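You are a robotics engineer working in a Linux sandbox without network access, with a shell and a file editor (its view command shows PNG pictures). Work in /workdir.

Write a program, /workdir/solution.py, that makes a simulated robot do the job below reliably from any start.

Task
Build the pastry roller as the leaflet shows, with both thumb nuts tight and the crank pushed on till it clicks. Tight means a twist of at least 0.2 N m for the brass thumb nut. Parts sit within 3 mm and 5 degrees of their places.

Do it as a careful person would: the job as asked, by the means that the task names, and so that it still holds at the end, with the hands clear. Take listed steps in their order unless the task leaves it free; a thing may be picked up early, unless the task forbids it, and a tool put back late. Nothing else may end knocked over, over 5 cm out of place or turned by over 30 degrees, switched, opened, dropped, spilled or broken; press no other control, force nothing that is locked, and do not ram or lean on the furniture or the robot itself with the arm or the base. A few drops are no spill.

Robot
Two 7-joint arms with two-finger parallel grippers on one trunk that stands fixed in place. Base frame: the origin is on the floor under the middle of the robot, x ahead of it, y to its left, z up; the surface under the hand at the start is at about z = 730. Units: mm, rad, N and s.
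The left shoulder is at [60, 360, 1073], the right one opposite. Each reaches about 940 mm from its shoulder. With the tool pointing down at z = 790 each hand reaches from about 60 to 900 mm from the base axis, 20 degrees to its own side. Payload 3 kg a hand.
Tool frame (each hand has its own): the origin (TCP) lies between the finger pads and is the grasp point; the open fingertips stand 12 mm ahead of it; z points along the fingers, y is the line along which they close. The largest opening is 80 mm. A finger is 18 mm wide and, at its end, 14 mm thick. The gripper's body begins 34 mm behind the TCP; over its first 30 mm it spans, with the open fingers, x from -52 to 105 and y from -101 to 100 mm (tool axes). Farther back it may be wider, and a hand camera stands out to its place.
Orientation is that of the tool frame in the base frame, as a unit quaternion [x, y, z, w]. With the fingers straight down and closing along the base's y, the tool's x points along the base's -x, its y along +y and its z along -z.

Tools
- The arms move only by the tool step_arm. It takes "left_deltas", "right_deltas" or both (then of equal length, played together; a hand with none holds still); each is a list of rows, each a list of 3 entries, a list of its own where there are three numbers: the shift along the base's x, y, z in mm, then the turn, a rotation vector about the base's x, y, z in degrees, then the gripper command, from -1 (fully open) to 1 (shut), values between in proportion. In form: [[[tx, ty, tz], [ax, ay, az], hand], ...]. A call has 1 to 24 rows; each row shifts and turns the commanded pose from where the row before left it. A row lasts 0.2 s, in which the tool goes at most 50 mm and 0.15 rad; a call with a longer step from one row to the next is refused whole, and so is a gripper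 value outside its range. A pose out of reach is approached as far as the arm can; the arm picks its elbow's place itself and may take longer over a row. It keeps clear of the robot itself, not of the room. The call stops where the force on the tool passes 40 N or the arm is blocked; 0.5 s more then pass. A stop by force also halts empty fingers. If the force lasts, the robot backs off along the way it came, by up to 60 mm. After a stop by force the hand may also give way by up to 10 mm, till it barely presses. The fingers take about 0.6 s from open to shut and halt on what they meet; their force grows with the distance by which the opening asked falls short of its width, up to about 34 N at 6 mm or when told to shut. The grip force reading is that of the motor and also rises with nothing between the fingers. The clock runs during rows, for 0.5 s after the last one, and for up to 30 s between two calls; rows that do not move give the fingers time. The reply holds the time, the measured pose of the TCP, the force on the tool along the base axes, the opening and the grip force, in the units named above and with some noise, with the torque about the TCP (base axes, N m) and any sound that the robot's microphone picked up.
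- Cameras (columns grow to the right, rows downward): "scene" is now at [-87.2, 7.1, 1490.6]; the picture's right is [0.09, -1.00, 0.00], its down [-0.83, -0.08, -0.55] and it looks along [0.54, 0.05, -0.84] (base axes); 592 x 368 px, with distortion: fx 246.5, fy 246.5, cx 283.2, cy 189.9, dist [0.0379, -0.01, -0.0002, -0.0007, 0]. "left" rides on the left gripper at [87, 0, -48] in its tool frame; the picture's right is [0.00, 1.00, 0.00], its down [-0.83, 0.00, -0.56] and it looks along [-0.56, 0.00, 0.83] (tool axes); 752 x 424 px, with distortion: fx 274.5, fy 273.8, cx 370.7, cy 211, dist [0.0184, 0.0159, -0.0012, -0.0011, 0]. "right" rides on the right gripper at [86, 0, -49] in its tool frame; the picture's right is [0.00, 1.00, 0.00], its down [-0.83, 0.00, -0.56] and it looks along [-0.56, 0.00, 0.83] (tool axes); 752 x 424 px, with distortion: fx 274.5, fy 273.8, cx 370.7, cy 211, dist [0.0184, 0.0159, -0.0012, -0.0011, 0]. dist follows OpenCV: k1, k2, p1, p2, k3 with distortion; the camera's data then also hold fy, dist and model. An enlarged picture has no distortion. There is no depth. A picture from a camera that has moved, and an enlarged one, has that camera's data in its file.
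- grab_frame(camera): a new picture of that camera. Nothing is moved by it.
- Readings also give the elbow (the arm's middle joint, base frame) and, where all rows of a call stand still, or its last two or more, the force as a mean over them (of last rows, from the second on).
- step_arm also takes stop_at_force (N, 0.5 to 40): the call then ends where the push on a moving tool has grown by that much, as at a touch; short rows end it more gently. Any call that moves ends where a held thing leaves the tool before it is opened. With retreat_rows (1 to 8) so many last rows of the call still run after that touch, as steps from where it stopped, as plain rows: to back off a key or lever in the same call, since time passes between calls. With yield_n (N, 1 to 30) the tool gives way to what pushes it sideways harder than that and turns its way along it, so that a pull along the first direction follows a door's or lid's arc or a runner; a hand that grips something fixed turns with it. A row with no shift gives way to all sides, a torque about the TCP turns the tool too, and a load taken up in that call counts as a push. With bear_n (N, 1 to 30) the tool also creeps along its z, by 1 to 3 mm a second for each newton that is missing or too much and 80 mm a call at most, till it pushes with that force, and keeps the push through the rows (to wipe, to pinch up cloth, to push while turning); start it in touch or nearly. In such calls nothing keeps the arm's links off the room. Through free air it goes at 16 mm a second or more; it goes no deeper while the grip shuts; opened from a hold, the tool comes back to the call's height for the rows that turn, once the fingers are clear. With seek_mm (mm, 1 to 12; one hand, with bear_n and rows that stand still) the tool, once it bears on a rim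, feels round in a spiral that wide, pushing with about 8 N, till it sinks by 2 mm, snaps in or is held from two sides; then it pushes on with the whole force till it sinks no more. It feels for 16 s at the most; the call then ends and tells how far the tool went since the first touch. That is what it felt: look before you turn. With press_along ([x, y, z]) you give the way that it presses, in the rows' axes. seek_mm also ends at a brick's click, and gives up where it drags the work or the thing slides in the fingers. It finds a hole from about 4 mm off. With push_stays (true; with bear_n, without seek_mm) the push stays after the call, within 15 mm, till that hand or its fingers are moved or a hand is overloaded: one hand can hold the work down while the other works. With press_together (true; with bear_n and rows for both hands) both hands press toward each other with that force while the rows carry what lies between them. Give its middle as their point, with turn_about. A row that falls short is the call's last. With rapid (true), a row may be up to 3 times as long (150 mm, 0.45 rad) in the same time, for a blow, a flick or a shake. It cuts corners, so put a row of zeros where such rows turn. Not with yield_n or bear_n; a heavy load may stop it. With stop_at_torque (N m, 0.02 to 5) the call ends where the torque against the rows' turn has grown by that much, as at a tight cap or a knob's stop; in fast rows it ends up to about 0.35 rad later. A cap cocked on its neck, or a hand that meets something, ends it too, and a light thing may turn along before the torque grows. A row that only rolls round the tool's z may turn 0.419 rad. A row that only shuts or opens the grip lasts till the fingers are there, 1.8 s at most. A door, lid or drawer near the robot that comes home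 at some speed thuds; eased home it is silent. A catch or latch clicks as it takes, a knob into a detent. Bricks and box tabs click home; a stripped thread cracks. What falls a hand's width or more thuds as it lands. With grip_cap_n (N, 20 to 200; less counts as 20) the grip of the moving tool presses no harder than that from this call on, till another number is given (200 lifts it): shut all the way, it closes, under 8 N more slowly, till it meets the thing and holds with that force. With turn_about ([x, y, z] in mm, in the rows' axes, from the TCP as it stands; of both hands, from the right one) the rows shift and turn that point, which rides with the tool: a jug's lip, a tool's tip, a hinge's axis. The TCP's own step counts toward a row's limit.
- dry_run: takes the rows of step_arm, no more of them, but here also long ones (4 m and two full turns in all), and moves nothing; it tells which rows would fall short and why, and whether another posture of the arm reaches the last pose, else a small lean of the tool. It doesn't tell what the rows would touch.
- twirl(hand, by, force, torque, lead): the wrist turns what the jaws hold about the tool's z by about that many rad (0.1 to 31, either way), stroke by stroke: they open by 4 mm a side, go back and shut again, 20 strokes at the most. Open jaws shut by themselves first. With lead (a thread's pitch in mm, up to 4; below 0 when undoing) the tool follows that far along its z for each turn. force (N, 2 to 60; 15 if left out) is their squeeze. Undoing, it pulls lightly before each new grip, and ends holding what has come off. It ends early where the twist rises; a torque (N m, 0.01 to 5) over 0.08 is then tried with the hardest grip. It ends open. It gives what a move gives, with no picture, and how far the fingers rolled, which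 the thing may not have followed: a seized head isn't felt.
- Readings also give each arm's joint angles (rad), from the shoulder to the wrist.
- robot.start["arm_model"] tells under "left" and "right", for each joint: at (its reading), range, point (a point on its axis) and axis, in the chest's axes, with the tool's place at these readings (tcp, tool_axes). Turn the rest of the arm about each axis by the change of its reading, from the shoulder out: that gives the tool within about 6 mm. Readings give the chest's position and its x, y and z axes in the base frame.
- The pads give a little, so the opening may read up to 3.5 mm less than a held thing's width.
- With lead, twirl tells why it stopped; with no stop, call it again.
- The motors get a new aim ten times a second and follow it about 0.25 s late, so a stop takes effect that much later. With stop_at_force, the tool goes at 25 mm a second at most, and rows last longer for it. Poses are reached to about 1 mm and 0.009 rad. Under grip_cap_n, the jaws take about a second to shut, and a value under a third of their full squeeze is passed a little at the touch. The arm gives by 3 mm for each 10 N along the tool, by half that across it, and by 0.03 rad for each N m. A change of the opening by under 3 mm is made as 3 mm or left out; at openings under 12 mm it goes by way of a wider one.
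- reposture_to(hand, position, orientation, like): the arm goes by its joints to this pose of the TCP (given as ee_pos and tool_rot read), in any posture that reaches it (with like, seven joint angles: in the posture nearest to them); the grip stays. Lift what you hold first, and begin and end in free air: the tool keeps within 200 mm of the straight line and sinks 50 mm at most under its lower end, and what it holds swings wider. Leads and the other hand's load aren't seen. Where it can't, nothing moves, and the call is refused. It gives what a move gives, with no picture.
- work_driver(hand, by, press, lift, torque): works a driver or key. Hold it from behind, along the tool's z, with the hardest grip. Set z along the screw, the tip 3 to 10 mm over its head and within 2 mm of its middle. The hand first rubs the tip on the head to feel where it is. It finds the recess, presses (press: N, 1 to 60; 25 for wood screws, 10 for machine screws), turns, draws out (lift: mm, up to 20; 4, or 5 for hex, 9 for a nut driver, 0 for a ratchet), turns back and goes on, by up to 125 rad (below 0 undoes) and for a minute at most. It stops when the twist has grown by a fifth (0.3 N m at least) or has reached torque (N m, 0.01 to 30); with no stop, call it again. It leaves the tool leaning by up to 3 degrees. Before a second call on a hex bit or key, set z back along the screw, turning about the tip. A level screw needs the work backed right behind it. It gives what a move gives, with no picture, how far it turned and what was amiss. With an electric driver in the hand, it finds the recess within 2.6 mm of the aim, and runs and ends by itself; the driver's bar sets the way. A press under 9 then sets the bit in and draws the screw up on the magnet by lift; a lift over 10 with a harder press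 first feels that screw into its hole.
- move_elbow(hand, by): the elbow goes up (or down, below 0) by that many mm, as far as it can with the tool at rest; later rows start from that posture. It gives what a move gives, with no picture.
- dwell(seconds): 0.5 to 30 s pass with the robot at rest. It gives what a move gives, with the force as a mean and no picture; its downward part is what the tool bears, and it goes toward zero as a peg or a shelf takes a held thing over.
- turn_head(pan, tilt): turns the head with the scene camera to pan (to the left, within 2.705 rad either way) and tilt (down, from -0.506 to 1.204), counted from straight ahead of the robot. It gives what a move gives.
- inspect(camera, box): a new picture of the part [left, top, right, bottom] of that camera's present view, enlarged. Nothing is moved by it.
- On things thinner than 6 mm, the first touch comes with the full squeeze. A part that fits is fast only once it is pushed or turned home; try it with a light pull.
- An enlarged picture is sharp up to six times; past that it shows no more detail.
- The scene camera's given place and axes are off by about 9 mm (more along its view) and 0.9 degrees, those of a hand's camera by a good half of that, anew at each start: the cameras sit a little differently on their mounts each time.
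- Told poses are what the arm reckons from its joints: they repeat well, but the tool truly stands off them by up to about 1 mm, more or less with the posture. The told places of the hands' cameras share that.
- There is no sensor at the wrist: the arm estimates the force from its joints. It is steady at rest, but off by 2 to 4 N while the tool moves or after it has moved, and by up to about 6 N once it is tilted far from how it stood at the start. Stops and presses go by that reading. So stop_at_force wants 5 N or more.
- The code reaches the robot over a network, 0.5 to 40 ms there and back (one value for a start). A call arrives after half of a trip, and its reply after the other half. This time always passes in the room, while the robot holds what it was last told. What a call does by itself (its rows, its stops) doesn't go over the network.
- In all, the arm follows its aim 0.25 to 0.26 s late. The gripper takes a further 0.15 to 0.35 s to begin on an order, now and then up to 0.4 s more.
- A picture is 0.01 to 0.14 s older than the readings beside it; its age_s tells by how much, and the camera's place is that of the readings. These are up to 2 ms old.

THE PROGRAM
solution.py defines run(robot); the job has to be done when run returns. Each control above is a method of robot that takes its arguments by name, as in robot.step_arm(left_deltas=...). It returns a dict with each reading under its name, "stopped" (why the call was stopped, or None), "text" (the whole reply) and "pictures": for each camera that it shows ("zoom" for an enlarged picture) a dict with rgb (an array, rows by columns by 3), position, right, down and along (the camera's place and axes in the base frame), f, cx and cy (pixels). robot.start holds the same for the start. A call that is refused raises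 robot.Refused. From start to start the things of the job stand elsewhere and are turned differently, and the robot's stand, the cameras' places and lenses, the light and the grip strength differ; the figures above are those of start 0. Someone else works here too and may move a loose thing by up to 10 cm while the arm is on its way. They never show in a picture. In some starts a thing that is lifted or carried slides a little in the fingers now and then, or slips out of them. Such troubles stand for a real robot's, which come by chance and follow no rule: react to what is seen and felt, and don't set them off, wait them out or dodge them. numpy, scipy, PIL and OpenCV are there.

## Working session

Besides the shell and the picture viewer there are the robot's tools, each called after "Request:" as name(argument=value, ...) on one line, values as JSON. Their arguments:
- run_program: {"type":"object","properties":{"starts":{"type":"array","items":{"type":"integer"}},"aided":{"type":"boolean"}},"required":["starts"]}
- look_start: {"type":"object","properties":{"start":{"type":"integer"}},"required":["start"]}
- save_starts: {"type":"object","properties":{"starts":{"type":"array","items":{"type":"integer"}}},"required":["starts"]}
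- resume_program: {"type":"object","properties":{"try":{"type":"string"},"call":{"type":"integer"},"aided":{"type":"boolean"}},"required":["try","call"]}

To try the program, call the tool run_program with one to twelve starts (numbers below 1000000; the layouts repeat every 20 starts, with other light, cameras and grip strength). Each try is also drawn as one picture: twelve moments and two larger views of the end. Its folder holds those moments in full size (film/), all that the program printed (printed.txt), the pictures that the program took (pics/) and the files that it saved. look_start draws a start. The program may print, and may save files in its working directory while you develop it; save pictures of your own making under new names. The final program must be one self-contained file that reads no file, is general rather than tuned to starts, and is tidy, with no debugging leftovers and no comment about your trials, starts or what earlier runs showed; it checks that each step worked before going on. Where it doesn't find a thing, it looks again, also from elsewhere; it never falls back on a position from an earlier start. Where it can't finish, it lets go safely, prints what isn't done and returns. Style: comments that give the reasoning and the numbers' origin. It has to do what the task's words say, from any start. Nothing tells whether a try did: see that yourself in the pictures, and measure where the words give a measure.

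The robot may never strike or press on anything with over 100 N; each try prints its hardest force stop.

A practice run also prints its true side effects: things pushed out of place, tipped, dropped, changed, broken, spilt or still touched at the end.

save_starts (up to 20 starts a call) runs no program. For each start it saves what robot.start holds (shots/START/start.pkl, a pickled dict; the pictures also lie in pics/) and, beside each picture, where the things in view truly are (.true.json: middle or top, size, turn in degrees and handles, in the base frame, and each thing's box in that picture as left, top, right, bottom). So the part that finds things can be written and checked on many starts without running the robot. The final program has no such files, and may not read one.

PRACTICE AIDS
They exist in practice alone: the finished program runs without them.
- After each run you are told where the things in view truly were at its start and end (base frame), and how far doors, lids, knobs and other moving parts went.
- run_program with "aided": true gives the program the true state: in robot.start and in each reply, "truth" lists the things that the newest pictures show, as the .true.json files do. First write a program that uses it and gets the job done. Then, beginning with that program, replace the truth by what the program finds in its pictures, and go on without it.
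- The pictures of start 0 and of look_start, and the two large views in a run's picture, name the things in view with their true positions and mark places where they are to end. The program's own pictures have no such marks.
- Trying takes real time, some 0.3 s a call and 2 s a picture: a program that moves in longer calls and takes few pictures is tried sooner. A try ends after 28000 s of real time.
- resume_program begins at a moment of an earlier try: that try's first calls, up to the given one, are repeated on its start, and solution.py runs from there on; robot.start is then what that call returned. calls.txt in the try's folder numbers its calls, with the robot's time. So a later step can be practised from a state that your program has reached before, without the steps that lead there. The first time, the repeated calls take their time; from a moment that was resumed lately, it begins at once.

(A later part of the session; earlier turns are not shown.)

```bash
cd /workdir && cat src/20_things.py src/30_fit.py
```

```text
# ---------------------------------------------------------------- the hand and the parts
# All sizes are in mm, measured on the things themselves unless the robot's data give them.

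TABLE, BOARD_TOP = 730.0, 738.0


def hand_solids(opening):
    """The gripper in its tool frame, with the fingers this far apart."""
    fingers = [Box((-half, half), sorted(side * (opening / 2 + np.array(y))), z) for side in (-1, 1)
               for half, y, z in ((9, (0, 14.5), (-6, 12)), (10, (6, 21), (-15, -6)), (11, (9, 26), (-35, -15)))]
    return fingers + [Box((-19, 19), (-101, 101), (-55, -35)),      # the body's narrow front
                      Box((-32, 32), (-104, 104), (-130, -55)),     # its back, with the cable
                      Box((-53, -19), (-16, 16), (-88, -50)),       # a box on the side without the camera
                      Box((32, 76), (-5, 5), (-102, -72)),          # the camera's boom
                      Box((72, 109), (-12.5, 12.5), (-89, -54))]    # the camera


class Grasp:
    """The tool's pose in a part's frame, the part's width there, and how little the grasp is liked."""

    def __init__(self, pose, width, cost):
        self.pose, self.width, self.cost = pose, width, cost


def pinches(closing, width, centres, cost, turns, first=-Z):
    """Grasps that close along one line and come from directions turned about it, the camera on either side."""
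    grasps = []
    for centre, degrees, side in itertools.product(np.array(centres, float), turns, (1, -1)):
        y, z = side * closing, turn(closing, degrees) @ first
        grasps.append(Grasp(frame(centre, np.column_stack([np.cross(y, z), y, z])), width, cost))
    return grasps


def all_round(closing, width, centres, cost, first=-Z):
    """Such grasps from every side, each with its grasp point in the half that the hand comes to first."""
    return [g for g in pinches(closing, width, centres, cost, range(0, 360, 10), first)
            if g.pose[:3, 3] @ g.pose[:3, 2] < 1]


class Kind:
    """A sort of thing.

    rests: the ways it can lie, as (its axis that then points up, its origin's height, the yaw
    after which it looks the same), the way it stands in the roller first.
    twins: the turns that leave it unchanged.
    """

    def __init__(self, name, colour, shape, rests, twins=(np.eye(3),), grasps=(), count=1):
        self.name, self.colour, self.shape, self.count = name, colour, shape, count
        self.twins = np.array([frame(R=R) for R in twins])
        self.rests = [(frame(height * Z, Rotation.align_vectors([Z], [up])[0].as_matrix()), period)
                      for up, height, period in rests]
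        self.grasps = [g for g in grasps if self.fits_in_hand(g)]

    def fits_in_hand(self, grasp):
        skin = carry(inverse(grasp.pose), self.shape.skin)
        return min(s.distance(skin).min() for s in hand_solids(grasp.width + 8)) > 0.5


def block(name, colour, height, notches):
    """An 18 x 58 bearing block with two holes for the rods; notches lists the faces (1: top) that have one."""
    h = height / 2
    cuts = [Cylinder(2, (0, y, 0), 4.7, (-h, h)) for y in (-20, 20)]
    cuts += [Cylinder(0, (0, 0, face * h), 6.5, (-9, 9)) for face in notches]
    marks = [line((-9, y, face * h), (9, y, face * h), 1) for face in notches for y in (-6.5, 6.5)]
    twins = [np.eye(3), turn(Z, 180)]
    rests = [(Z, h, 180), (X, 9, 360), (Y, 29, 360), (-Z, h, 180)]
    if len(notches) == 2:
        twins += [turn(X, 180), turn(Y, 180)]
        rests = [(Z, h, 180), (X, 9, 180), (Y, 29, 180)]
    # A grasp point 4 mm inside gives 16 mm of pad; on a lying block 1 mm must do, to keep off the table.
    levels = (4 - h, h - 4)
    grasps = (all_round(X, 18, [(0, 0, z) for z in levels], 0)
              + all_round(X, 18, [(0, y, z) for y in (-16, 16) for z in levels] + [(0, -25, 0), (0, 25, 0)], 2)
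              + all_round(Y, 58, [(0, 0, z) for z in levels], 1)
              + all_round(Y, 58, [(x, 0, z) for x in (-8, 8) for z in (0, *levels)], 2)
              + all_round(Z, height, [(x, y, 0) for x in (-8, 8) for y in (-14, 14)], 3, X))
    return Kind(name, colour, Shape([Box((-9, 9), (-29, 29), (-h, h))], cuts, marks, 1.0), rests, twins, grasps, 2)


def roller(name, colour, shaft):
    """A roller along y; the steel one has a longer shaft toward -y, which takes the crank."""
    solids = [Cylinder(1, (0, 0, 0), 20, (-59, 59)), Cylinder(1, (0, 0, 0), 6, (60, 82.5)),
              Cylinder(1, (0, 0, 0), 6, (-87 if shaft else -82.5, -60))]
    solids += [Cylinder(1, (0, 0, 0), 5, (-103.5, -87))] * shaft
    grasps = pinches(X, 40, [(0, 0, 2)], 0, range(-30, 31, 10))
    return Kind(name, colour, Shape(solids, step=1.5), [(Z, 20, 360 if shaft else 180)],
                [np.eye(3)] + [turn(Z, 180)] * (not shaft), grasps)


def top_plate():
    holes = [Cylinder(2, (x, y, 0), 4.7, (0, 5.5)) for x in (-20, 20) for y in (-70, 70)]
    shape = Shape([Box((-29, 29), (-81, 81), (0, 5.5)), Box((-6.5, 6.5), (-25.5, 25.5), (5.5, 24))], holes, step=1.5)
    grasps = pinches(X, 13, [(0, 0, 20), (0, 0, 23)], 0, range(-40, 41, 10))
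    return Kind("top plate", "red", shape, [(Z, 0, 180)], [np.eye(3), turn(Z, 180)], grasps)


def thumb_nut():
    body, collar = Cylinder(2, (0, 0, 0), 12.9, (-4, 10)), Cylinder(2, (0, 0, 0), 7, (-10, -4))
    shape = Shape([body, collar], marks=[body.rim(10, 1, 4.5), collar.rim(-10, 1, 4.5)], step=1.0)
    twins = [turn(Z, a) for a in range(0, 360, 15)]
    middle = all_round(Y, 25.5, [(0, 0, 6), (0, 0, 0)], 0)
    aside = all_round(Y, 25.5, [(x, 0, z) for x in (-5, 5) for z in (0, 6)], 1)
    grasps = [Grasp(frame(R=R) @ g.pose, g.width, g.cost) for g in middle for R in twins[:12]]
    grasps += [Grasp(frame(R=R) @ g.pose, g.width, g.cost) for g in aside for R in twins[:12:2]]
    return Kind("thumb nut", "gold", shape, [(Z, 10, 1), (X, 12.9, 360), (-Z, 10, 1)], twins, grasps, 2)


def crank():
    """Its origin is the mouth of the bore, which opens toward +y."""
    hub = Cylinder(1, (0, 0, 0), 11, (-25, 0))
    solids = [hub, Box((8, 58.5), (-25, -18), (-6.7, 6.7)), Cylinder(1, (53.5, 0, 0), 11, (-62.6, -29))]
    shape = Shape(solids, marks=[hub.rim(0, 1, 7.5), circle((53.5, -66, 0), 1, 8, 1)], step=1.0)
    grasps = []
    for up in (1, -1):
        grasps += pinches(X, 22, [(0, -7.5, 5.5 * up)], 0, [up * a for a in (10, 15, 20)], -up * Z)
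        grasps += pinches(Y, 7, [(27, -21.5, 5.5 * up)], 1, range(-20, 21, 10), -up * Z)
        grasps += pinches(X, 22, [(53.5, -42, 6 * up)], 2, range(-40, 41, 10), -up * Z)
    return Kind("crank", "black", shape, [(Z, 11, 360), (-Z, 11, 360)], grasps=grasps)


# Heights over the base's underside. The long rods, near left and far right, are the threaded ones.
BASE_TOP, SHORT_ROD, LONG_ROD = 16.0, 123.0, 137.0


def base():
    """Its white label lies on the side -x."""
    rods = [Cylinder(2, (x, y, 0), 3.9, (BASE_TOP, (LONG_ROD if x * y < 0 else SHORT_ROD) - 2.3))
            for x in (-20, 20) for y in (-70, 70)]
    marks = [rod.rim(rod.ends[1] + 2.3, 0.7, 2.7) for rod in rods]
    marks += [line((-42.6, -50, BASE_TOP), (-42.6, 50, BASE_TOP), 2)]
    marks += [line((-42.6, y, BASE_TOP), (-56, y, BASE_TOP), 2) for y in (-50, 50)]
    # The plate's edges are rounded, so its outline is that of a slightly lower box.
    return Kind("base", "red", Shape([Box((-58, 58), (-94.3, 94.3), (3, 14.5)), *rods], marks=marks), [(Z, 0, 360)])


SEAT = block("bronze seat block", "gold", 28, [1])
SPACER = block("white spacer block", "white", 41.5, [1, -1])
COVER = block("black cover block", "black", 26, [-1])
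WOOD, STEEL = roller("wooden roller", "gold", False), roller("steel roller", "grey", True)
PLATE, NUT, CRANK, BASE = top_plate(), thumb_nut(), crank(), base()
PARTS = [WOOD, STEEL, PLATE, CRANK, SEAT, SPACER, COVER, NUT]

# The board's origin is the middle of its top, the leaflet's the middle of its front foot.
BOARD = Shape([Box((-170, 170), (-400, 400), (TABLE - BOARD_TOP, 0))], step=8.0)
LEAFLET_SIZE = 193.0, 420.0, 265.0
# ---------------------------------------------------------------- pictures and edge fitting


class View:
    """One undistorted picture, with the camera's pose as told and the mount that corrects it."""

    def __init__(self, picture, mount, blockers=()):
        self.rgb = picture["rgb"].astype(np.float32)
        self.f, self.centre = picture["f"], np.array([picture["cx"], picture["cy"]])
        axes = np.column_stack([picture["right"], picture["down"], picture["along"]])
        self.told = frame(picture["position"], Rotation.from_matrix(axes).as_matrix())
        self.mount, self.blockers, self.blurs = mount, list(blockers), {}
        self.size = np.array(self.rgb.shape[1::-1])

    @property
    def pose(self):
        return self.told @ self.mount

    def project(self, points):
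        p = carry(inverse(self.pose), points)
        return self.centre + self.f * p[..., :2] / np.maximum(p[..., 2:], 1.0)

    def inside(self, uv, margin=2):
        return np.all((uv > margin) & (uv < self.size - 1 - margin), -1)

    def on_plane(self, uv, z):
        pose = self.pose
        uv = np.asarray(uv, float)
        ray = np.concatenate([(uv - self.centre) / self.f, np.ones_like(uv[..., :1])], -1) @ pose[:3, :3].T
        return pose[:3, 3] + ray * (z - pose[2, 3]) / np.minimum(ray[..., 2:], -1e-3)

    def scale(self, point):
        """Pixels per mm at a point."""
        return self.f / max(carry(inverse(self.pose), point)[2], 1.0)

    def blurred(self, sigma):
        """Square-root brightness, which evens out the grain and shows the edges of dark parts."""
        level = max(0, round(2 * math.log2(max(sigma, 0.1) / 0.8)))
        if level not in self.blurs:
            self.blurs[level] = cv2.GaussianBlur(np.sqrt(self.rgb + 8), (0, 0), 0.8 * 2 ** (level / 2))
        return self.blurs[level], 0.8 * 2 ** (level / 2)

    def hidden(self, points, others=()):
        eye = self.pose[:3, 3]
        out = np.zeros(len(points), bool)
        for shape, T in self.blockers + list(others):
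            back = inverse(T)
            out |= shape.hides(carry(back, points), carry(back, eye))
        return out

    def edges_of(self, shape, T, others=()):
        """The shape's visible edge points, their pixels and the edge's normals in the picture."""
        edges = shape.seen_from(carry(inverse(T), self.pose[:3, 3]))
        points = carry(T, edges[:, :3])
        uv = self.project(points)
        along = self.project(points + 0.1 * edges[:, 3:] @ T[:3, :3].T) - uv
        keep = self.inside(uv) & (np.linalg.norm(along, axis=1) > 0.02 * self.scale(T[:3, 3]))
        keep[keep] = ~self.hidden(points[keep], others)
        return points[keep], uv[keep], unit(along[keep])[:, ::-1] * [1, -1]


def sample(image, uv):
    uv = uv.astype(np.float32)
    return cv2.remap(image, uv[..., 0], uv[..., 1], cv2.INTER_LINEAR, borderMode=cv2.BORDER_REPLICATE)


class Match:
    """For each visible edge point of a shape, the picture's edge within reach mm of it."""

    def __init__(self, view, shape, T, reach, others=()):
        points, uv, self.normal = view.edges_of(shape, T, others)
        self.view, self.local = view, carry(inverse(T), points)
        self.reach = max(reach * view.scale(T[:3, 3]), 2.0)
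        self.found, self.weight, self.miss = uv, np.zeros(len(uv)), np.zeros(len(uv))
        if not len(uv):
            return
        image, sigma = view.blurred(self.reach / 6)
        offsets = np.linspace(-1.25, 1.25, 31) * self.reach
        across = uv[:, None] + offsets[None, :, None] * self.normal[:, None]
        along = 1.5 * sigma * self.normal[:, None, ::-1] * [1, -1]
        rows = [sample(image, across + k * along) for k in (-1, 0, 1)]
        # Slopes are scaled to the height of the step behind them; change along the edge counts against it.
        slope = np.linalg.norm(np.gradient(sum(rows) / 3, offsets, axis=1), axis=2) * 2.5 * sigma
        askew = np.linalg.norm(rows[2] - rows[0], axis=2) / 3 * 2.5
        slope = np.maximum(slope - 0.5 * askew, 0)
        peak = (slope[:, 1:-1] >= slope[:, :-2]) & (slope[:, 1:-1] > slope[:, 2:])
        strength = slope[:, 1:-1] ** 2 / (slope[:, 1:-1] ** 2 + 0.6 ** 2)
        merit = peak * strength * slope[:, 1:-1] ** 0.3 * np.exp(-(offsets[1:-1] / self.reach) ** 2)
        i, k = np.arange(len(uv)), merit.argmax(1) + 1
        a, b, c = slope[i, k - 1], slope[i, k], slope[i, k + 1]
        self.miss = offsets[k] + (offsets[1] - offsets[0]) * np.clip((a - c) / (2 * (a - 2 * b + c) - 1e-9), -1, 1)
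        self.found = uv + self.miss[:, None] * self.normal
        self.weight = (peak * strength)[i, k - 1]

    def support(self):
        """Per point, how well an edge of the picture lies right on it."""
        return self.weight * np.exp(-(2 * self.miss / self.reach) ** 2)

    def equations(self, T):
        """Weighted misses in mm, and their change with the thing's pose and with the camera's mount."""
        pose, f = self.view.pose, self.view.f
        points = carry(T, self.local)
        p = carry(inverse(pose), points)
        miss = ((self.found - self.view.centre - f * p[:, :2] / p[:, 2:]) * self.normal).sum(1)
        weight = np.sqrt(self.weight) / (1 + (3 * miss / self.reach) ** 2)
        g = np.column_stack([self.normal, -(self.normal * p[:, :2]).sum(1) / p[:, 2]]) * weight[:, None]
        world = g @ pose[:3, :3].T
        return (weight * miss * p[:, 2] / f, np.hstack([world, np.cross(points - T[:3, 3], world)]),
                -np.hstack([g, np.cross(p, g)]))


def nudged(T, step):
    return frame(T[:3, 3] + step[:3], spin(step[3:6]) @ T[:3, :3])


def gap_between(T, other):
    return np.r_[other[:3, 3] - T[:3, 3], rotvec(other[:3, :3] @ T[:3, :3].T)]


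def fit(shape, T, views, reaches, trust, others=(), axes=np.eye(3)):
    """Pull a pose onto the pictures' edges. trust is how far, in mm and degrees about the given
    axes, the first pose may be off. Returns the pose and the share of its edges that are there."""
    first = T
    # Neighbouring edge points err together, so each counts as if it were 1 mm off.
    hold = np.diag(1 / (np.array(trust) * np.repeat([1, np.pi / 180], 3))) @ np.kron(np.eye(2), axes.T)
    for reach in reaches:
        matches = [Match(view, shape, T, reach, others) for view in views]
        for _ in range(4):
            parts = [m.equations(T) for m in matches]
            J = np.vstack([p[1] for p in parts] + [hold])
            miss = np.concatenate([p[0] for p in parts] + [hold @ gap_between(T, first)])
            T = nudged(T, np.linalg.solve(J.T @ J, J.T @ miss))
    return T, support(shape, T, views, others)


def support(shape, T, views, others=(), reach=1.0):
    found = np.concatenate([Match(view, shape, T, reach, others).support() for view in views])
    return found.sum() / (len(found) + 10)
```

```bash
cd /workdir && cat src/45_world.py src/50_arm.py src/60_hand.py
```

```text
# ---------------------------------------------------------------- what is known of the bench


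class Trouble(Exception):
    """A step didn't work out; it may be tried again."""


class Thing:
    def __init__(self, kind, pose):
        self.kind, self.pose, self.built = kind, pose, False

    @property
    def place(self):
        return self.pose[:3, 3]

    @property
    def solid(self):
        return self.kind.shape, self.pose


class World:
    """The board, the leaflet, the base and every part that lies about or is built in; not those in a hand."""

    def __init__(self):
        self.board = self.leaflet = self.base = None
        self.things = []

    def loose(self, kind=None):
        return [t for t in self.things if not t.built and t is not self.base and kind in (None, t.kind)]

    def solids(self, without=None):
        return [t.solid for t in self.things if t is not without]

    def inside_board(self, points):
        """How far points are inside the board's edge, seen from above."""
        p = np.abs(carry(inverse(self.board), points))
        return np.minimum(170 - p[..., 0], 400 - p[..., 1])

    def ground(self, points, margin=0.0):
        return np.where(self.inside_board(points) > -margin, BOARD_TOP, TABLE)

    def off_leaflet(self, points):
        """At most the distance to the leaflet, a tent with two equal sides."""
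        depth, width, height = LEAFLET_SIZE
        p = carry(inverse(self.leaflet), points)
        slope = (height * (np.abs(p[..., 0] - depth / 2) - depth / 2) + depth / 2 * p[..., 2]) / math.hypot(height, depth / 2)
        return np.maximum(np.maximum(slope, p[..., 2] - height), np.abs(p[..., 1]) - width / 2)

    def off_walls(self, points):
        """The bench, 1150 mm wide with the board in its middle, stands in a corner: a wall right and one behind."""
        p = carry(inverse(self.board), points)
        return np.minimum(p[..., 1] + 575, 475 - p[..., 0])

    def off_room(self, points):
        """Distance to the fixed things; the leaflet and the walls, less well known, count 8 mm nearer."""
        standing = np.minimum(self.off_leaflet(points), self.off_walls(points)) - 8
        return np.minimum(points[..., 2] - self.ground(points, 4), standing)

    def gap(self, tools, opening, without=None, load=None):
        """For each tool pose, the least distance up to 25 mm between the hand and anything but the one thing.

        load is a shape and its pose in the tool's frame; it counts as part of the hand.
        """
        solids = hand_solids(opening)
        probes = np.vstack([s.corners() for s in solids] + ([carry(load[1], load[0].skin[::3])] if load else []))
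        probes = carry(tools, probes)
        gaps = np.minimum(self.off_room(probes).min(1), 25.0)
        low, high, back = probes.min(1) - 25, probes.max(1) + 25, inverse(tools)
        for shape, T in self.solids(without):
            skin = carry(T, shape.skin)
            for k in np.flatnonzero((gaps > 0) & (low < skin.max(0)).all(1) & (high > skin.min(0)).all(1)):
                near = carry(back[k], skin[((skin > low[k]) & (skin < high[k])).all(1)])
                if len(near):
                    gaps[k] = min(gaps[k], *(s.distance(near).min() for s in solids))
                    if load:
                        gaps[k] = min(gaps[k], load[0].distance(carry(inverse(load[1]), near)).min())
        return gaps

# ---------------------------------------------------------------- the arms' kinematics


class Arm:
    """Postures of one arm, worked out from the model that the robot tells.

    Of the many postures for a tool pose only one is used: that with joints 3 and 5 nearest to zero,
    which keeps the elbow upright and so away from the wall and the other arm.
    """

    STIFF = np.diag([0, 0, 1.0, 0, 1.0, 0, 0])
    # Balls around the links and their housings: foot, column, shoulder, upper arm, elbow, forearm (two),
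    # wrist, last link (two) and hand.
    RADII = np.array([90, 70, 115, 80, 105, 80, 85, 115, 65, 85, 105.0])

    def __init__(self, model, chest):
        self.at = np.array(model["at"])
        self.low, self.high = np.array(model["range"]).T
        self.points = carry(chest, model["point"])
        self.axes = unit(np.array(model["axis"]) @ chest[:3, :3].T)
        self.tool = chest @ frame(model["tcp"], Rotation.from_matrix(np.transpose(model["tool_axes"])).as_matrix())
        self.shoulder = self.points[0]

    def forward(self, q):
        """For a stack of postures: the tool's poses, and a point and the direction of each joint's axis."""
        T, points, axes = np.tile(np.eye(4), (len(q), 1, 1)), [], []
        for point, axis, change in zip(self.points, self.axes, (q - self.at).T[..., None, None]):
            points.append(T[:, :3, :3] @ point + T[:, :3, 3])
            axes.append(T[:, :3, :3] @ axis)
            K = np.zeros((4, 4))
            K[:3] = np.column_stack([np.cross(np.eye(3), axis), np.cross(point, axis)])
            T = T @ (np.eye(4) + np.sin(change) * K + (1 - np.cos(change)) * (K @ K))
        return T @ self.tool, np.stack(points, 1), np.stack(axes, 1)

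    def solve(self, tools):
        """The posture for each tool pose, and how far in rad it stays from the joints' ends (below 0: none)."""
        out = tools[:, :3, 3] - 207 * tools[:, :3, 2] - self.shoulder       # the wrist is 207 mm behind the TCP
        q = np.tile([0, 0.2, 0, 2.1, 0, 0.84, 0], (len(tools), 1))
        q[:, 0] = np.arctan2(out[:, 1], out[:, 0]) * np.sign(self.axes[0, 2])
        now, _, axes = self.forward(q)
        x = tools[:, :3, 0]
        q[:, 6] = np.arctan2((np.cross(now[:, :3, 0], x) * axes[:, 6]).sum(1), (now[:, :3, 0] * x).sum(1))
        q, reached = self.approach(q, tools, self.STIFF)
        q[:, 6] = (q[:, 6] - self.low[6]) % (2 * np.pi) + self.low[6]
        return q, self.slack(q, reached)

    def follow(self, q, tools):
        """Where short straight moves take the joints: the robot then turns them as little as it can."""
        q, reached = self.approach(q, tools, np.zeros((7, 7)))
        return q, self.slack(q, reached)

    def slack(self, q, reached):
        return np.where(reached, np.minimum(q - self.low, self.high - q).min(1), -1.0)

    def approach(self, q, tools, stiff):
        for _ in range(30):
            now, points, axes = self.forward(q)
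            # Lengths count in units of 300 mm, about a link, so that they weigh like the angles.
            miss = np.hstack([(tools - now)[:, :3, 3] / 300, rotvec(tools[:, :3, :3] @ now[:, :3, :3].transpose(0, 2, 1))])
            J = np.concatenate([np.cross(axes, now[:, None, :3, 3] - points) / 300, axes], 2)
            step = np.linalg.solve(J @ J.transpose(0, 2, 1) + 1e-4 * (stiff + np.eye(7)),
                                   J @ miss[..., None] - 1e-4 * (q @ stiff)[..., None])[..., 0]
            q = q + step / np.maximum(1, np.abs(step).max(1, keepdims=True) / 0.25)
            if np.abs(step).max() < 1e-3:
                break
        return q, np.abs(miss).max(1) < 2e-3

    def balls(self, q):
        tools, points, _ = self.forward(q)
        shoulder, elbow, wrist = (points[:, k] for k in (0, 3, 5))
        tip, along = tools[:, :3, 3], tools[:, :3, 2]
        return np.stack([shoulder - 270 * Z, shoulder - 140 * Z, shoulder, (shoulder + elbow) / 2, elbow,
                         (2 * elbow + wrist) / 3, (elbow + 2 * wrist) / 3, wrist,
                         tip - 245 * along, tip - 155 * along, tip - 70 * along], 1)

# ---------------------------------------------------------------- moving and looking


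class Hand:
    """One arm with its gripper and camera."""

    SLACK = 0.08        # rad kept from the joints' ends, where the robot would swing its elbow out

    def __init__(self, robot, name, readings, world):
        self.robot, self.name, self.readings, self.world = robot, name, readings, world
        self.arm = Arm(readings["arm_model"][name], frame(readings["chest position"], np.transpose(readings["chest axes"])))
        self.side = 1 if name == "left" else -1
        self.home = frame((390, 400 * self.side + 20, 1090), downward(0))
        self.aim, self.opening, self.other = self.pose, 80.0, None
        self.held, self.grip = None, None       # the thing in the fingers, and its pose in the tool's frame
        self.mount = np.eye(4)
        self.lens = View(readings["pictures"][name], self.mount)
        self.camera = inverse(self.pose) @ self.lens.told

    @property
    def pose(self):
        return frame(self.read("ee_pos"), Rotation.from_quat(self.read("tool_rot")).as_matrix())

    @property
    def load(self):
        return (self.held.kind.shape, self.grip) if self.held else None

    def read(self, what):
        return np.array(self.readings[f"{self.name}_{what}"])

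    def call(self, control, **arguments):
        try:
            reply = getattr(self.robot, control)(**arguments)
        except self.robot.Refused as why:
            raise Trouble(f"{control} was refused: {why}")
        self.readings.update(reply)
        return reply

    # ---- short straight moves

    def rows(self, target, step):
        shift, turning = np.split(gap_between(self.aim, target), 2)
        n = max(1, math.ceil(np.linalg.norm(shift) / step), math.ceil(np.linalg.norm(turning) / 0.1))
        return [[(shift / n).tolist(), np.degrees(turning / n).tolist(), 1 - self.opening / 40]] * n

    def move(self, target, step=25.0, feel=None):
        """Go straight to a pose. With feel, stop at a touch of that many N and tell whether there was one."""
        rows, options = self.rows(target, step), {"stop_at_force": feel} if feel else {}
        for first in range(0, len(rows), 24):
            reply = self.call("step_arm", **{f"{self.name}_deltas": rows[first:first + 24]}, **options)
            if reply["stopped"]:
                self.aim = self.pose
                if feel and "as much as was asked" in reply["stopped"]:
                    return True
                raise Trouble(reply["stopped"])
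        self.aim = target
        if np.linalg.norm(self.pose[:3, 3] - target[:3, 3]) > 10:
            self.aim = self.pose
            raise Trouble(f"the {self.name} hand didn't get where it was sent")
        return False

    def set_opening(self, width):
        """0 shuts with the full squeeze."""
        self.opening = min(width, 80.0)
        self.move(self.aim)

    # ---- longer ways, joint by joint

    def arm_gap(self, q):
        """For each posture, the room left between the links and the furniture, the roller and the robot itself."""
        balls, radii = self.arm.balls(q), Arm.RADII
        others = self.other.arm.balls(self.other.read("joint angles")[None])
        apart = lambda a, b: np.linalg.norm(a[:, :, None] - b[:, None], axis=3)
        gaps = [(apart(balls[:, 3:], others) - radii[3:, None] - radii).min((1, 2)) - 15,
                (apart(balls[:, 7:], balls[:, :3]) - radii[7:, None] - radii[:3]).min((1, 2)) + 15]
        if self.world.leaflet is not None:
            gaps.append((self.world.off_room(balls[:, 3:-1]) - radii[3:-1]).min(1))
        if self.world.base:
            frame_box = Box((-30, 30), (-105, 85), (0, LONG_ROD))
            gaps.append((frame_box.distance(carry(inverse(self.world.base.pose), balls[:, 3:-1])) - radii[3:-1]).min(1))
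        return np.min(gaps, 0)

    def postures(self, tools):
        """A posture for each tool pose and its cost: infinite without one, higher near the joints' ends."""
        q, slack = self.arm.solve(tools)
        return q, self.posture_cost(q, slack)

    def posture_cost(self, q, slack):
        cost = 0.15 / np.maximum(slack, 0.01) + 0.5 * (q[:, [2, 4]] ** 2).sum(1) + 0.5 * np.maximum(q[:, 1], 0) ** 2
        return np.where((slack > self.SLACK) & (self.arm_gap(q) > 0), cost, np.inf)

    def gap(self, tools):
        return self.world.gap(tools, float(self.read("width")), load=self.load)

    def free_between(self, a, b):
        """Whether the hand keeps 12 mm from everything, or nearly as much as it has at the way's ends."""
        q = span(a, b, 0.03)
        if self.arm_gap(q).min() < min(self.arm_gap(q[:1])[0], 0) - 3:
            return False
        gaps = self.gap(self.arm.forward(q)[0])
        along = np.linalg.norm(q - a, axis=1)
        return bool(np.all(gaps > np.minimum(12, np.minimum(gaps[0] + 40 * along, gaps[-1] + 40 * along[::-1]) - 1)))

    def stairs(self, q):
        """Postures over this one, ever higher and at last drawn toward the home pose."""
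        tool = self.arm.forward(q[None])[0][0]
        outward = unit((tool[:3, 3] - self.arm.shoulder) * [1, 1, 0])
        inward = (self.arm.shoulder + 450 * outward - tool[:3, 3]) * [1, 1, 0]
        steps = [q]
        for rise, drawn in ((30, 0), (60, 0), (100, 0), (140, 0.05), (180, 0.1), (230, 0.3), (290, 0.6)):
            if tool[2, 3] + rise < 1150:
                for share in (drawn, drawn + 0.3):
                    higher, slack = self.arm.follow(steps[-1][None], shifted(tool, [rise * Z + share * inward]))
                    if slack[0] > 0.03 and self.free_between(steps[-1], higher[0]):
                        steps.append(higher[0])
                        break
        return steps

    def way_to(self, goal):
        """The lowest free way: up some stairs, across, perhaps by way of the home pose, and down again."""
        start = self.read("joint angles")
        if self.free_between(start, goal):
            return [goal]
        up, down = self.stairs(start), self.stairs(goal)
        home = self.arm.solve(self.home[None])[0][0]
        for middle in ([], [home]):
            for i, j in sorted(itertools.product(range(len(up)), range(len(down))), key=lambda p: max(p) + sum(p)):
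                across = [up[i], *middle, down[j]]
                if all(self.free_between(a, b) for a, b in zip(across, across[1:])):
                    return self.straightened(up[:i + 1] + middle + down[j::-1])
        raise Trouble(f"the {self.name} arm has no free way")

    def straightened(self, way):
        kept, i = [], 0
        while i < len(way) - 1:
            i = next(j for j in range(len(way) - 1, i, -1) if j == i + 1 or self.free_between(way[i], way[j]))
            kept.append(way[i])
        return kept

    def travel(self, goal):
        """Go to a posture, in stages short enough for the robot to take them as they were checked."""
        for q in self.way_to(goal):
            for stage in span(self.read("joint angles"), q, 2.0)[1:]:
                self.reposture(stage)

    def reposture(self, q):
        tool = self.arm.forward(q[None])[0][0]
        reply = self.call("reposture_to", hand=self.name, position=tool[:3, 3].tolist(), like=q.tolist(),
                          orientation=Rotation.from_matrix(tool[:3, :3]).as_quat().tolist())
        self.aim = self.pose if reply["stopped"] else tool
        if reply["stopped"]:
            raise Trouble(reply["stopped"])

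    def park(self):
        if np.linalg.norm(self.pose[:3, 3] - self.home[:3, 3]) > 20:
            self.travel(self.arm.solve(self.home[None])[0][0])

    # ---- pictures

    def picture(self, points=None):
        """An undistorted picture, enlarged as far as the points allow, up to four times."""
        lens, tool = self.lens, self.pose
        lens.told = tool @ self.camera
        low, high = np.zeros(2), lens.size.astype(float)
        if points is not None:
            uv = np.clip(lens.project(points), 0, lens.size)
            half = lens.size * np.clip(((np.ptp(uv, axis=0) + 16) / lens.size).max(), 0.25, 1) / 2
            middle = np.clip((uv.min(0) + uv.max(0)) / 2, half, lens.size - half)
            low, high = middle - half, middle + half
        box = [*np.maximum(low, 0).tolist(), *np.minimum(high, lens.size).tolist()]
        reply = self.call("inspect", camera=self.name, box=box)
        fingers = Shape(hand_solids(float(self.read("width")))[:7], step=50.0)
        return View(reply["pictures"]["zoom"], self.mount, [(fingers, tool)])

    def vantages(self, point, distances):
        """Free postures from which the camera looks at a point: postures, tool poses and costs."""
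        tools = []
        for distance, yaw, lean in itertools.product(distances, range(0, 360, 20), (34, 20, 5, -10)):
            R = downward(yaw, lean)
            tools.append(frame(point - R @ carry(self.camera, distance * Z), R))
        tools = np.array(tools)
        q, cost = self.postures(tools)
        keep = np.isfinite(cost)
        keep[keep] = self.gap(tools[keep]) > 15
        return q[keep], tools[keep], cost[keep]
```

```bash
cd /workdir && cat dev/x_collect.py dev/build.py dev/layouts.py dev/measure.py dev/util.py
```

```text
import pickle,time
def run(robot):
    np.set_printoptions(precision=2,suppress=True,linewidth=200)
    readings=dict(robot.start); world=World()
    L,R=hands=[Hand(robot,n,readings,world) for n in('left','right')]
    L.other,R.other=R,L
    pics=[]; truth={}
    def note():
        for t in readings.get('truth',[]): truth[(t['name'],tuple(np.round(np.array(t['centre'])/8)))]=t
    note()
    def shot(h,tag,pts=None):
        v=h.picture(pts); note()
        pics.append(dict(hand=h.name,tag=tag,pic={**readings['pictures']['zoom'],'rgb':cv2.imencode('.png',readings['pictures']['zoom']['rgb'])[1]},tool=h.pose,width=float(h.read('width'))))
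    for h in hands:
        h.move(shifted(h.aim,[-40,0,1110-h.aim[2,3]]),45)
    for h in hands:
        h.reposture(h.arm.solve(frame((430,230*h.side,1110),downward(0,20))[None])[0][0])
    for h in hands: shot(h,'over')
    T={t['name']:t for t in truth.values()}
    world.board=frame((*T['green prep board']['centre'][:2],738))
    l=T['roller leaflet']; world.leaflet=frame((*l['centre'][:2],730),turn(Z,l['yaw']+90))@frame((-96.5,0,0))
    world.base=Thing(BASE,frame((*T['roller base']['centre'][:2],738))); world.things.append(world.base)
    for h in hands: h.park()
    worst=0
    for h in hands:
        t0=time.time(); c0=readings['clock']
        point=carry(world.base.pose,(0,0,50))
        q,tools,cost=h.vantages(point,(220,340))
        key=np.c_[tools[:,:3,:3].reshape(-1,9),np.linalg.norm(tools[:,:3,3]-point,axis=1)/100]
        chosen=[cost.argmin()]
        while len(chosen)<8:
            d=np.linalg.norm(key[:,None]-key[chosen],axis=2).min(1); chosen.append((d-0.3*cost).argmax())
        for k in sorted(chosen,key=lambda k:q[k,6]):
            try: h.travel(q[k])
            except Trouble as e: print('T',e,q[k],tools[k,:3,3]); continue
            worst=max(worst,np.abs(h.read('joint angles')-q[k]).max())
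            shot(h,'cal',carry(world.base.pose,BASE.shape.skin))
        t1=time.time(); c1=readings['clock']
        ys=(350,150) if h.side>0 else (-50,-250,-420)
        for i,y in enumerate(ys):
            for x in (-95,105)[::1 if i%2 else -1]:
                point=carry(world.board,(x,y,10))
                q,tools,cost=h.vantages(point,(310,))
                along=(tools@h.camera)[:,:3,2]; right=(tools@h.camera)[:,:3,0]
                k=(cost+20*(1+along[:,2])+3*np.abs(right[:,0])+0.3*np.abs(q-h.read('joint angles')).sum(1)).argmin()
                try: h.travel(q[k])
                except Trouble as e: print('T',e,q[k],tools[k,:3,3]); continue
                worst=max(worst,np.abs(h.read('joint angles')-q[k]).max())
                shot(h,'survey',point+np.array([[a*125,b*220,0] for a in(-1,1) for b in(-1,1)]))
        h.park()
        print(h.name,round(t1-t0),round(c1-c0),round(time.time()-t1),round(readings['clock']-c1),'worst',round(worst,3))
    pickle.dump(dict(pics=pics,truth=list(truth.values())),open('data.pkl','wb'))
import glob,sys
def core(upto='99'):
    return ''.join(open(f).read()+'\n' for f in sorted(glob.glob('/workdir/src/*.py')) if f.split('/')[-1][:2]<=upto)
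if __name__=='__main__':
    upto=sys.argv[1] if len(sys.argv)>1 else '99'
    s=core(upto)+''.join(open(f).read() for f in sys.argv[2:])
    open('/workdir/solution.py','w').write(s.rstrip()+'\n'); compile(s,'solution.py','exec'); print(len(s.splitlines()),'lines')
import json,glob,numpy as np,cv2,pickle
def truth(s):
    out=[]
    for f in sorted(glob.glob(f'shots/{s}/pics/*.true.json')):
        d=json.load(open(f)); d=d if isinstance(d,list) else d.get('things',d)
        for t in d:
            if not any(o['name']==t['name'] and np.linalg.norm(np.subtract(o['centre'],t['centre']))<3 for o in out): out.append(t)
    return out
if __name__=='__main__':
    ims=[]
    col={'bronze':(160,100,30),'white':(255,255,255),'black':(0,0,0),'wooden':(220,170,110),'steel':(140,140,160),'red':(220,30,30),'brass':(250,220,0),'green':(120,190,130)}
    for s in range(20):
        im=np.full((340,500,3),170,np.uint8); k=0.4
        P=lambda x,y:(int(250-y*k),int(340-(x-100)*k))
        T=truth(s); T.sort(key=lambda t:'green' not in t['name'])
        for t in T:
            n=t['name']; c=col.get(n.split()[0],(200,0,200) if 'crank' in n else (150,0,0) if 'base' in n else (230,230,200))
            a,b=t['size'][:2]; yaw=t['yaw']
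            if n.endswith(' roller'): a,b,yaw=40,t['size'][2],0
            if 'crank' in n: b=66
            if 'leaflet' in n: print(s,t['centre'],t['size'],t['yaw'],t['tilt'],end=' ')
            R=np.array([[np.cos(np.radians(yaw)),-np.sin(np.radians(yaw))],[np.sin(np.radians(yaw)),np.cos(np.radians(yaw))]])
            pts=np.array([P(*(np.array(t['centre'][:2])+R@[u*a/2,v*b/2])) for u,v in((1,1),(1,-1),(-1,-1),(-1,1))])
            cv2.fillPoly(im,[pts],c)
            if t['tilt']>3 and not n.endswith(' roller') and 'crank' not in n: cv2.putText(im,str(t['tilt']),tuple(pts[0]),0,0.4,(0,0,255),1)
        for y in(360,-360): cv2.circle(im,P(60,y),int(290*k),(90,90,90),1)
        st=pickle.load(open(f'shots/{s}/start.pkl','rb'))
        print(len(T),st['left_ee_pos'],st['right_ee_pos'],st.get('chest position'))
        cv2.putText(im,str(s),(5,20),0,0.7,(0,0,0),2); cv2.rectangle(im,(0,0),(499,339),(0,0,0))
        ims.append(im)
    cv2.imwrite('/tmp/l.png',np.vstack([np.hstack(ims[i:i+4]) for i in range(0,20,4)])[...,::-1])
import pickle,sys
exec(open('src/10_geometry.py').read()); exec(open('src/30_fit.py').read())
from PIL import Image
np.set_printoptions(precision=2,suppress=True,linewidth=200)
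D=pickle.load(open('runs/005_start0/data.pkl','rb'))
def base(L=95,W=58,H=12,a=20,b=72,r=4,zl=137,zs=127,rt=2.8,ch=1.8,lw=50,lx=43):
    solids=[Box((-W,W),(-L,L),(0,H))]; marks=[]
    for sx in (-1,1):
        for sy in (-1,1):
            top=zl if sx*sy<0 else zs
            c=Cylinder(2,(sx*a,sy*b,0),r,(H,top-ch)); solids.append(c); marks.append(c.rim(top,0.7,rt))
    marks+=[line((-lx,-lw,H+.3),(-lx,lw,H+.3),2),line((-lx,-lw,H+.3),(-W,-lw,H+.3),2),line((-lx,lw,H+.3),(-W,lw,H+.3),2)]
    return Shape(solids,marks=marks)
def draw(view,items,up=1):
    im=cv2.resize(view.rgb.astype(np.uint8),None,fx=up,fy=up,interpolation=cv2.INTER_CUBIC)
    for s,T in items:
        _,uv,_=view.edges_of(s,T)
        for u,v in (uv+.5)*up-.5: cv2.circle(im,(int(u*16),int(v*16)),16,(0,0,255),-1,cv2.LINE_AA,4)
    return im
def calibrate(items,mount,reaches):
    # items: list of [shape,T,views]
    for reach in reaches:
        M=[[Match(v,s,T,reach) for v in vs] for s,T,vs in items]
        for _ in range(4):
            n=len(items)*6+6; H=np.eye(n)*1e-3; g=np.zeros(n)
            for i,(it,ms) in enumerate(zip(items,M)):
                for m in ms:
                    r,A,Bm=m.equations(it[1]); J=np.zeros((len(r),n)); J[:,6*i:6*i+6]=A; J[:,-6:]=Bm
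                    H+=J.T@J; g+=J.T@r
            d=np.linalg.solve(H,g)
            for i,it in enumerate(items): it[1]=nudged(it[1],d[6*i:6*i+6])
            mount[:]=mount@frame(d[-6:-3],spin(d[-3:]))
mounts={'left':np.eye(4),'right':np.eye(4)}
V={}
for p in D['pics']: V.setdefault((p['hand'],p['tag']),[]).append(View(p,mounts[p['hand']]))
if __name__=='__main__':
  for h in ('right','left'):
    it=[base(),frame((425.5,57,738)),V[h,'base']]
    calibrate([it],mounts[h],[12,12,8,8,5,3,2,2,1.5,1,1])
    print(h,it[1][:3,3],np.degrees(rotvec(it[1][:3,:3])),'mount',mounts[h][:3,3],np.degrees(rotvec(mounts[h][:3,:3])),[round(support(it[0],it[1],[v]),2) for v in it[2]])
    if h=='right':
        ims=[draw(v,[it[:2]]) for v in V[h,'base'][:2]+V[h,'base'][5:7]+V[h,'tips']]
        Image.fromarray(np.vstack([np.hstack(ims[i:i+2]) for i in (0,2,4)])).save('/tmp/a.png')
import json, numpy as np, cv2
from PIL import Image
def load(path):
    d=json.load(open(path.replace('.png','.json'))); d['rgb']=np.array(Image.open(path).convert('RGB'))
    for k in ('position','right','down','along'): d[k]=np.array(d[k],float)
    return d
def proj(d,P):
    P=np.atleast_2d(P)-d['position']; x=P@d['right']; y=P@d['down']; z=P@d['along']
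    x=x/z;y=y/z
    if 'dist' in d:
        k1,k2,p1,p2,_=d['dist']; r=x*x+y*y; k=1+k1*r+k2*r*r
        x,y=x*k+2*p1*x*y+p2*(r+2*x*x),y*k+p1*(r+2*y*y)+2*p2*x*y
    return np.c_[d['cx']+d['f']*x,d['cy']+d.get('fy',d['f'])*y],z
def ray(d,u,v):
    K=np.array([[d['f'],0,d['cx']],[0,d.get('fy',d['f']),d['cy']],[0,0,1]])
    x,y=cv2.undistortPoints(np.array([[[u,v]]],float),K,np.array(d.get('dist',[0]*5),float))[0,0]
    return d['right']*x+d['down']*y+d['along']
def hit(d,u,v,z):
    r=ray(d,u,v); return d['position']+r*(z-d['position'][2])/r[2]
def ortho(d,x0,x1,y0,y1,z,s):
    X,Y=np.meshgrid(np.arange(x1,x0,-s),np.arange(y1,y0,-s),indexing='ij')
    uv,zz=proj(d,np.c_[X.ravel(),Y.ravel(),np.full(X.size,z)]); uv[zz<=0]=-9
    uv=uv.reshape(X.shape+(2,)).astype(np.float32)
    return cv2.remap(d['rgb'],uv[...,0],uv[...,1],cv2.INTER_LINEAR)
```

```bash
cd /workdir && ls runs/015_start9 runs/015_start9/pics; cat runs/015_start9/printed.txt | tail -5; python dev/layouts.py
```

```text
runs/015_start9:
calls.txt
film
film.png
pics
printed.txt
solution.py

runs/015_start9/pics:
000_left.json
000_left.png
000_right.json
000_right.png
000_scene.json
000_scene.png
005_zoom.json
005_zoom.png
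006_zoom.json
006_zoom.png
  File "solution.py", line 832, in run
    l=T['roller leaflet']; world.leaflet=frame((*l['centre'][:2],730),turn(Z,l['yaw']+90))@frame((-96.5,0,0))
      ~^^^^^^^^^^^^^^^^^^
KeyError: 'roller leaflet'
0 [696.0, -39.0, 863.0] [420.0, 193.0, 265.0] -90.0 0 15 [543.6, 141.2, 1004.6] [531.0, -224.3, 1044.6] [0.0, -0.1, 1073.2]
1 [791.0, 63.0, 863.0] [420.0, 193.0, 265.0] -91.0 0 15 [528.9, 169.4, 1039.5] [459.3, -256.0, 1048.0] [0.0, -0.0, 1073.0]
2 [805.0, 45.0, 863.0] [420.0, 193.0, 265.0] -88.0 0 15 [573.5, 208.7, 1057.2] [536.5, -237.4, 1067.0] [-0.1, 0.0, 1073.1]
3 [766.0, -3.0, 863.0] [420.0, 193.0, 265.0] -93.0 0 15 [568.2, 215.5, 1089.0] [588.5, -267.7, 999.3] [-0.2, 0.0, 1072.9]
4 [718.0, 26.0, 863.0] [420.0, 193.0, 265.0] -86.0 0 15 [554.8, 178.8, 1084.6] [517.4, -300.8, 1046.4] [-0.1, -0.1, 1072.9]
5 [806.0, 46.0, 863.0] [420.0, 193.0, 265.0] -94.0 0 15 [503.3, 150.3, 995.0] [486.3, -250.8, 996.4] [-0.1, 0.0, 1073.0]
6 [716.0, 40.0, 863.0] [420.0, 193.0, 265.0] -94.0 0 15 [582.8, 168.4, 1044.4] [525.0, -269.3, 1085.9] [-0.0, 0.2, 1072.9]
7 [729.0, -44.0, 863.0] [420.0, 193.0, 265.0] -96.0 0 15 [482.3, 53.1, 1006.0] [540.2, -400.9, 1044.0] [0.2, 0.2, 1073.0]
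8 [776.0, 20.0, 863.0] [420.0, 193.0, 265.0] -88.0 0 15 [627.6, 180.3, 988.1] [544.2, -402.4, 987.7] [0.1, 0.0, 1072.9]
14 [493.7, 215.0, 998.0] [465.1, -234.2, 1079.9] [-0.1, -0.0, 1072.9]
10 [863.0, 130.0, 863.0] [420.0, 193.0, 265.0] -90.0 0 15 [524.5, 221.0, 1043.0] [492.8, -243.8, 1090.4] [0.0, 0.1, 1073.1]
11 [908.0, -63.0, 863.0] [420.0, 193.0, 265.0] -88.0 0 15 [621.6, 191.4, 1017.7] [471.0, -236.1, 1058.8] [-0.1, 0.0, 1073.1]
12 [714.0, 22.0, 863.0] [420.0, 193.0, 265.0] -93.0 0 15 [501.3, 151.5, 1087.5] [492.0, -228.3, 1004.0] [-0.0, -0.1, 1072.9]
13 [811.0, 37.0, 863.0] [420.0, 193.0, 265.0] -95.0 0 15 [662.0, 147.1, 1000.5] [613.6, -283.3, 1033.7] [-0.0, -0.0, 1072.8]
14 [686.0, -144.0, 863.0] [420.0, 193.0, 265.0] -88.0 0 15 [406.6, 52.4, 1064.4] [516.8, -404.5, 1055.5] [-0.1, 0.0, 1073.2]
15 [818.0, -62.0, 863.0] [420.0, 193.0, 265.0] -98.0 0 15 [668.9, 195.6, 992.0] [458.9, -314.2, 983.7] [0.0, -0.0, 1073.1]
16 [760.0, 16.0, 863.0] [420.0, 193.0, 265.0] -89.0 0 15 [409.0, 37.3, 1060.1] [498.6, -440.4, 997.2] [0.0, 0.1, 1073.1]
17 [721.0, -20.0, 863.0] [420.0, 193.0, 265.0] -80.0 0 15 [534.2, 75.2, 990.0] [423.2, -358.3, 1031.5] [0.2, -0.1, 1073.0]
18 [749.0, 86.0, 863.0] [420.0, 193.0, 265.0] -93.0 0 15 [593.7, 210.6, 993.1] [595.2, -207.3, 1010.7] [-0.1, 0.1, 1073.0]
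19 [899.0, 14.0, 863.0] [420.0, 193.0, 265.0] -87.0 0 15 [526.1, 129.1, 990.9] [560.4, -265.3, 1077.7] [-0.1, -0.1, 1072.8]
```

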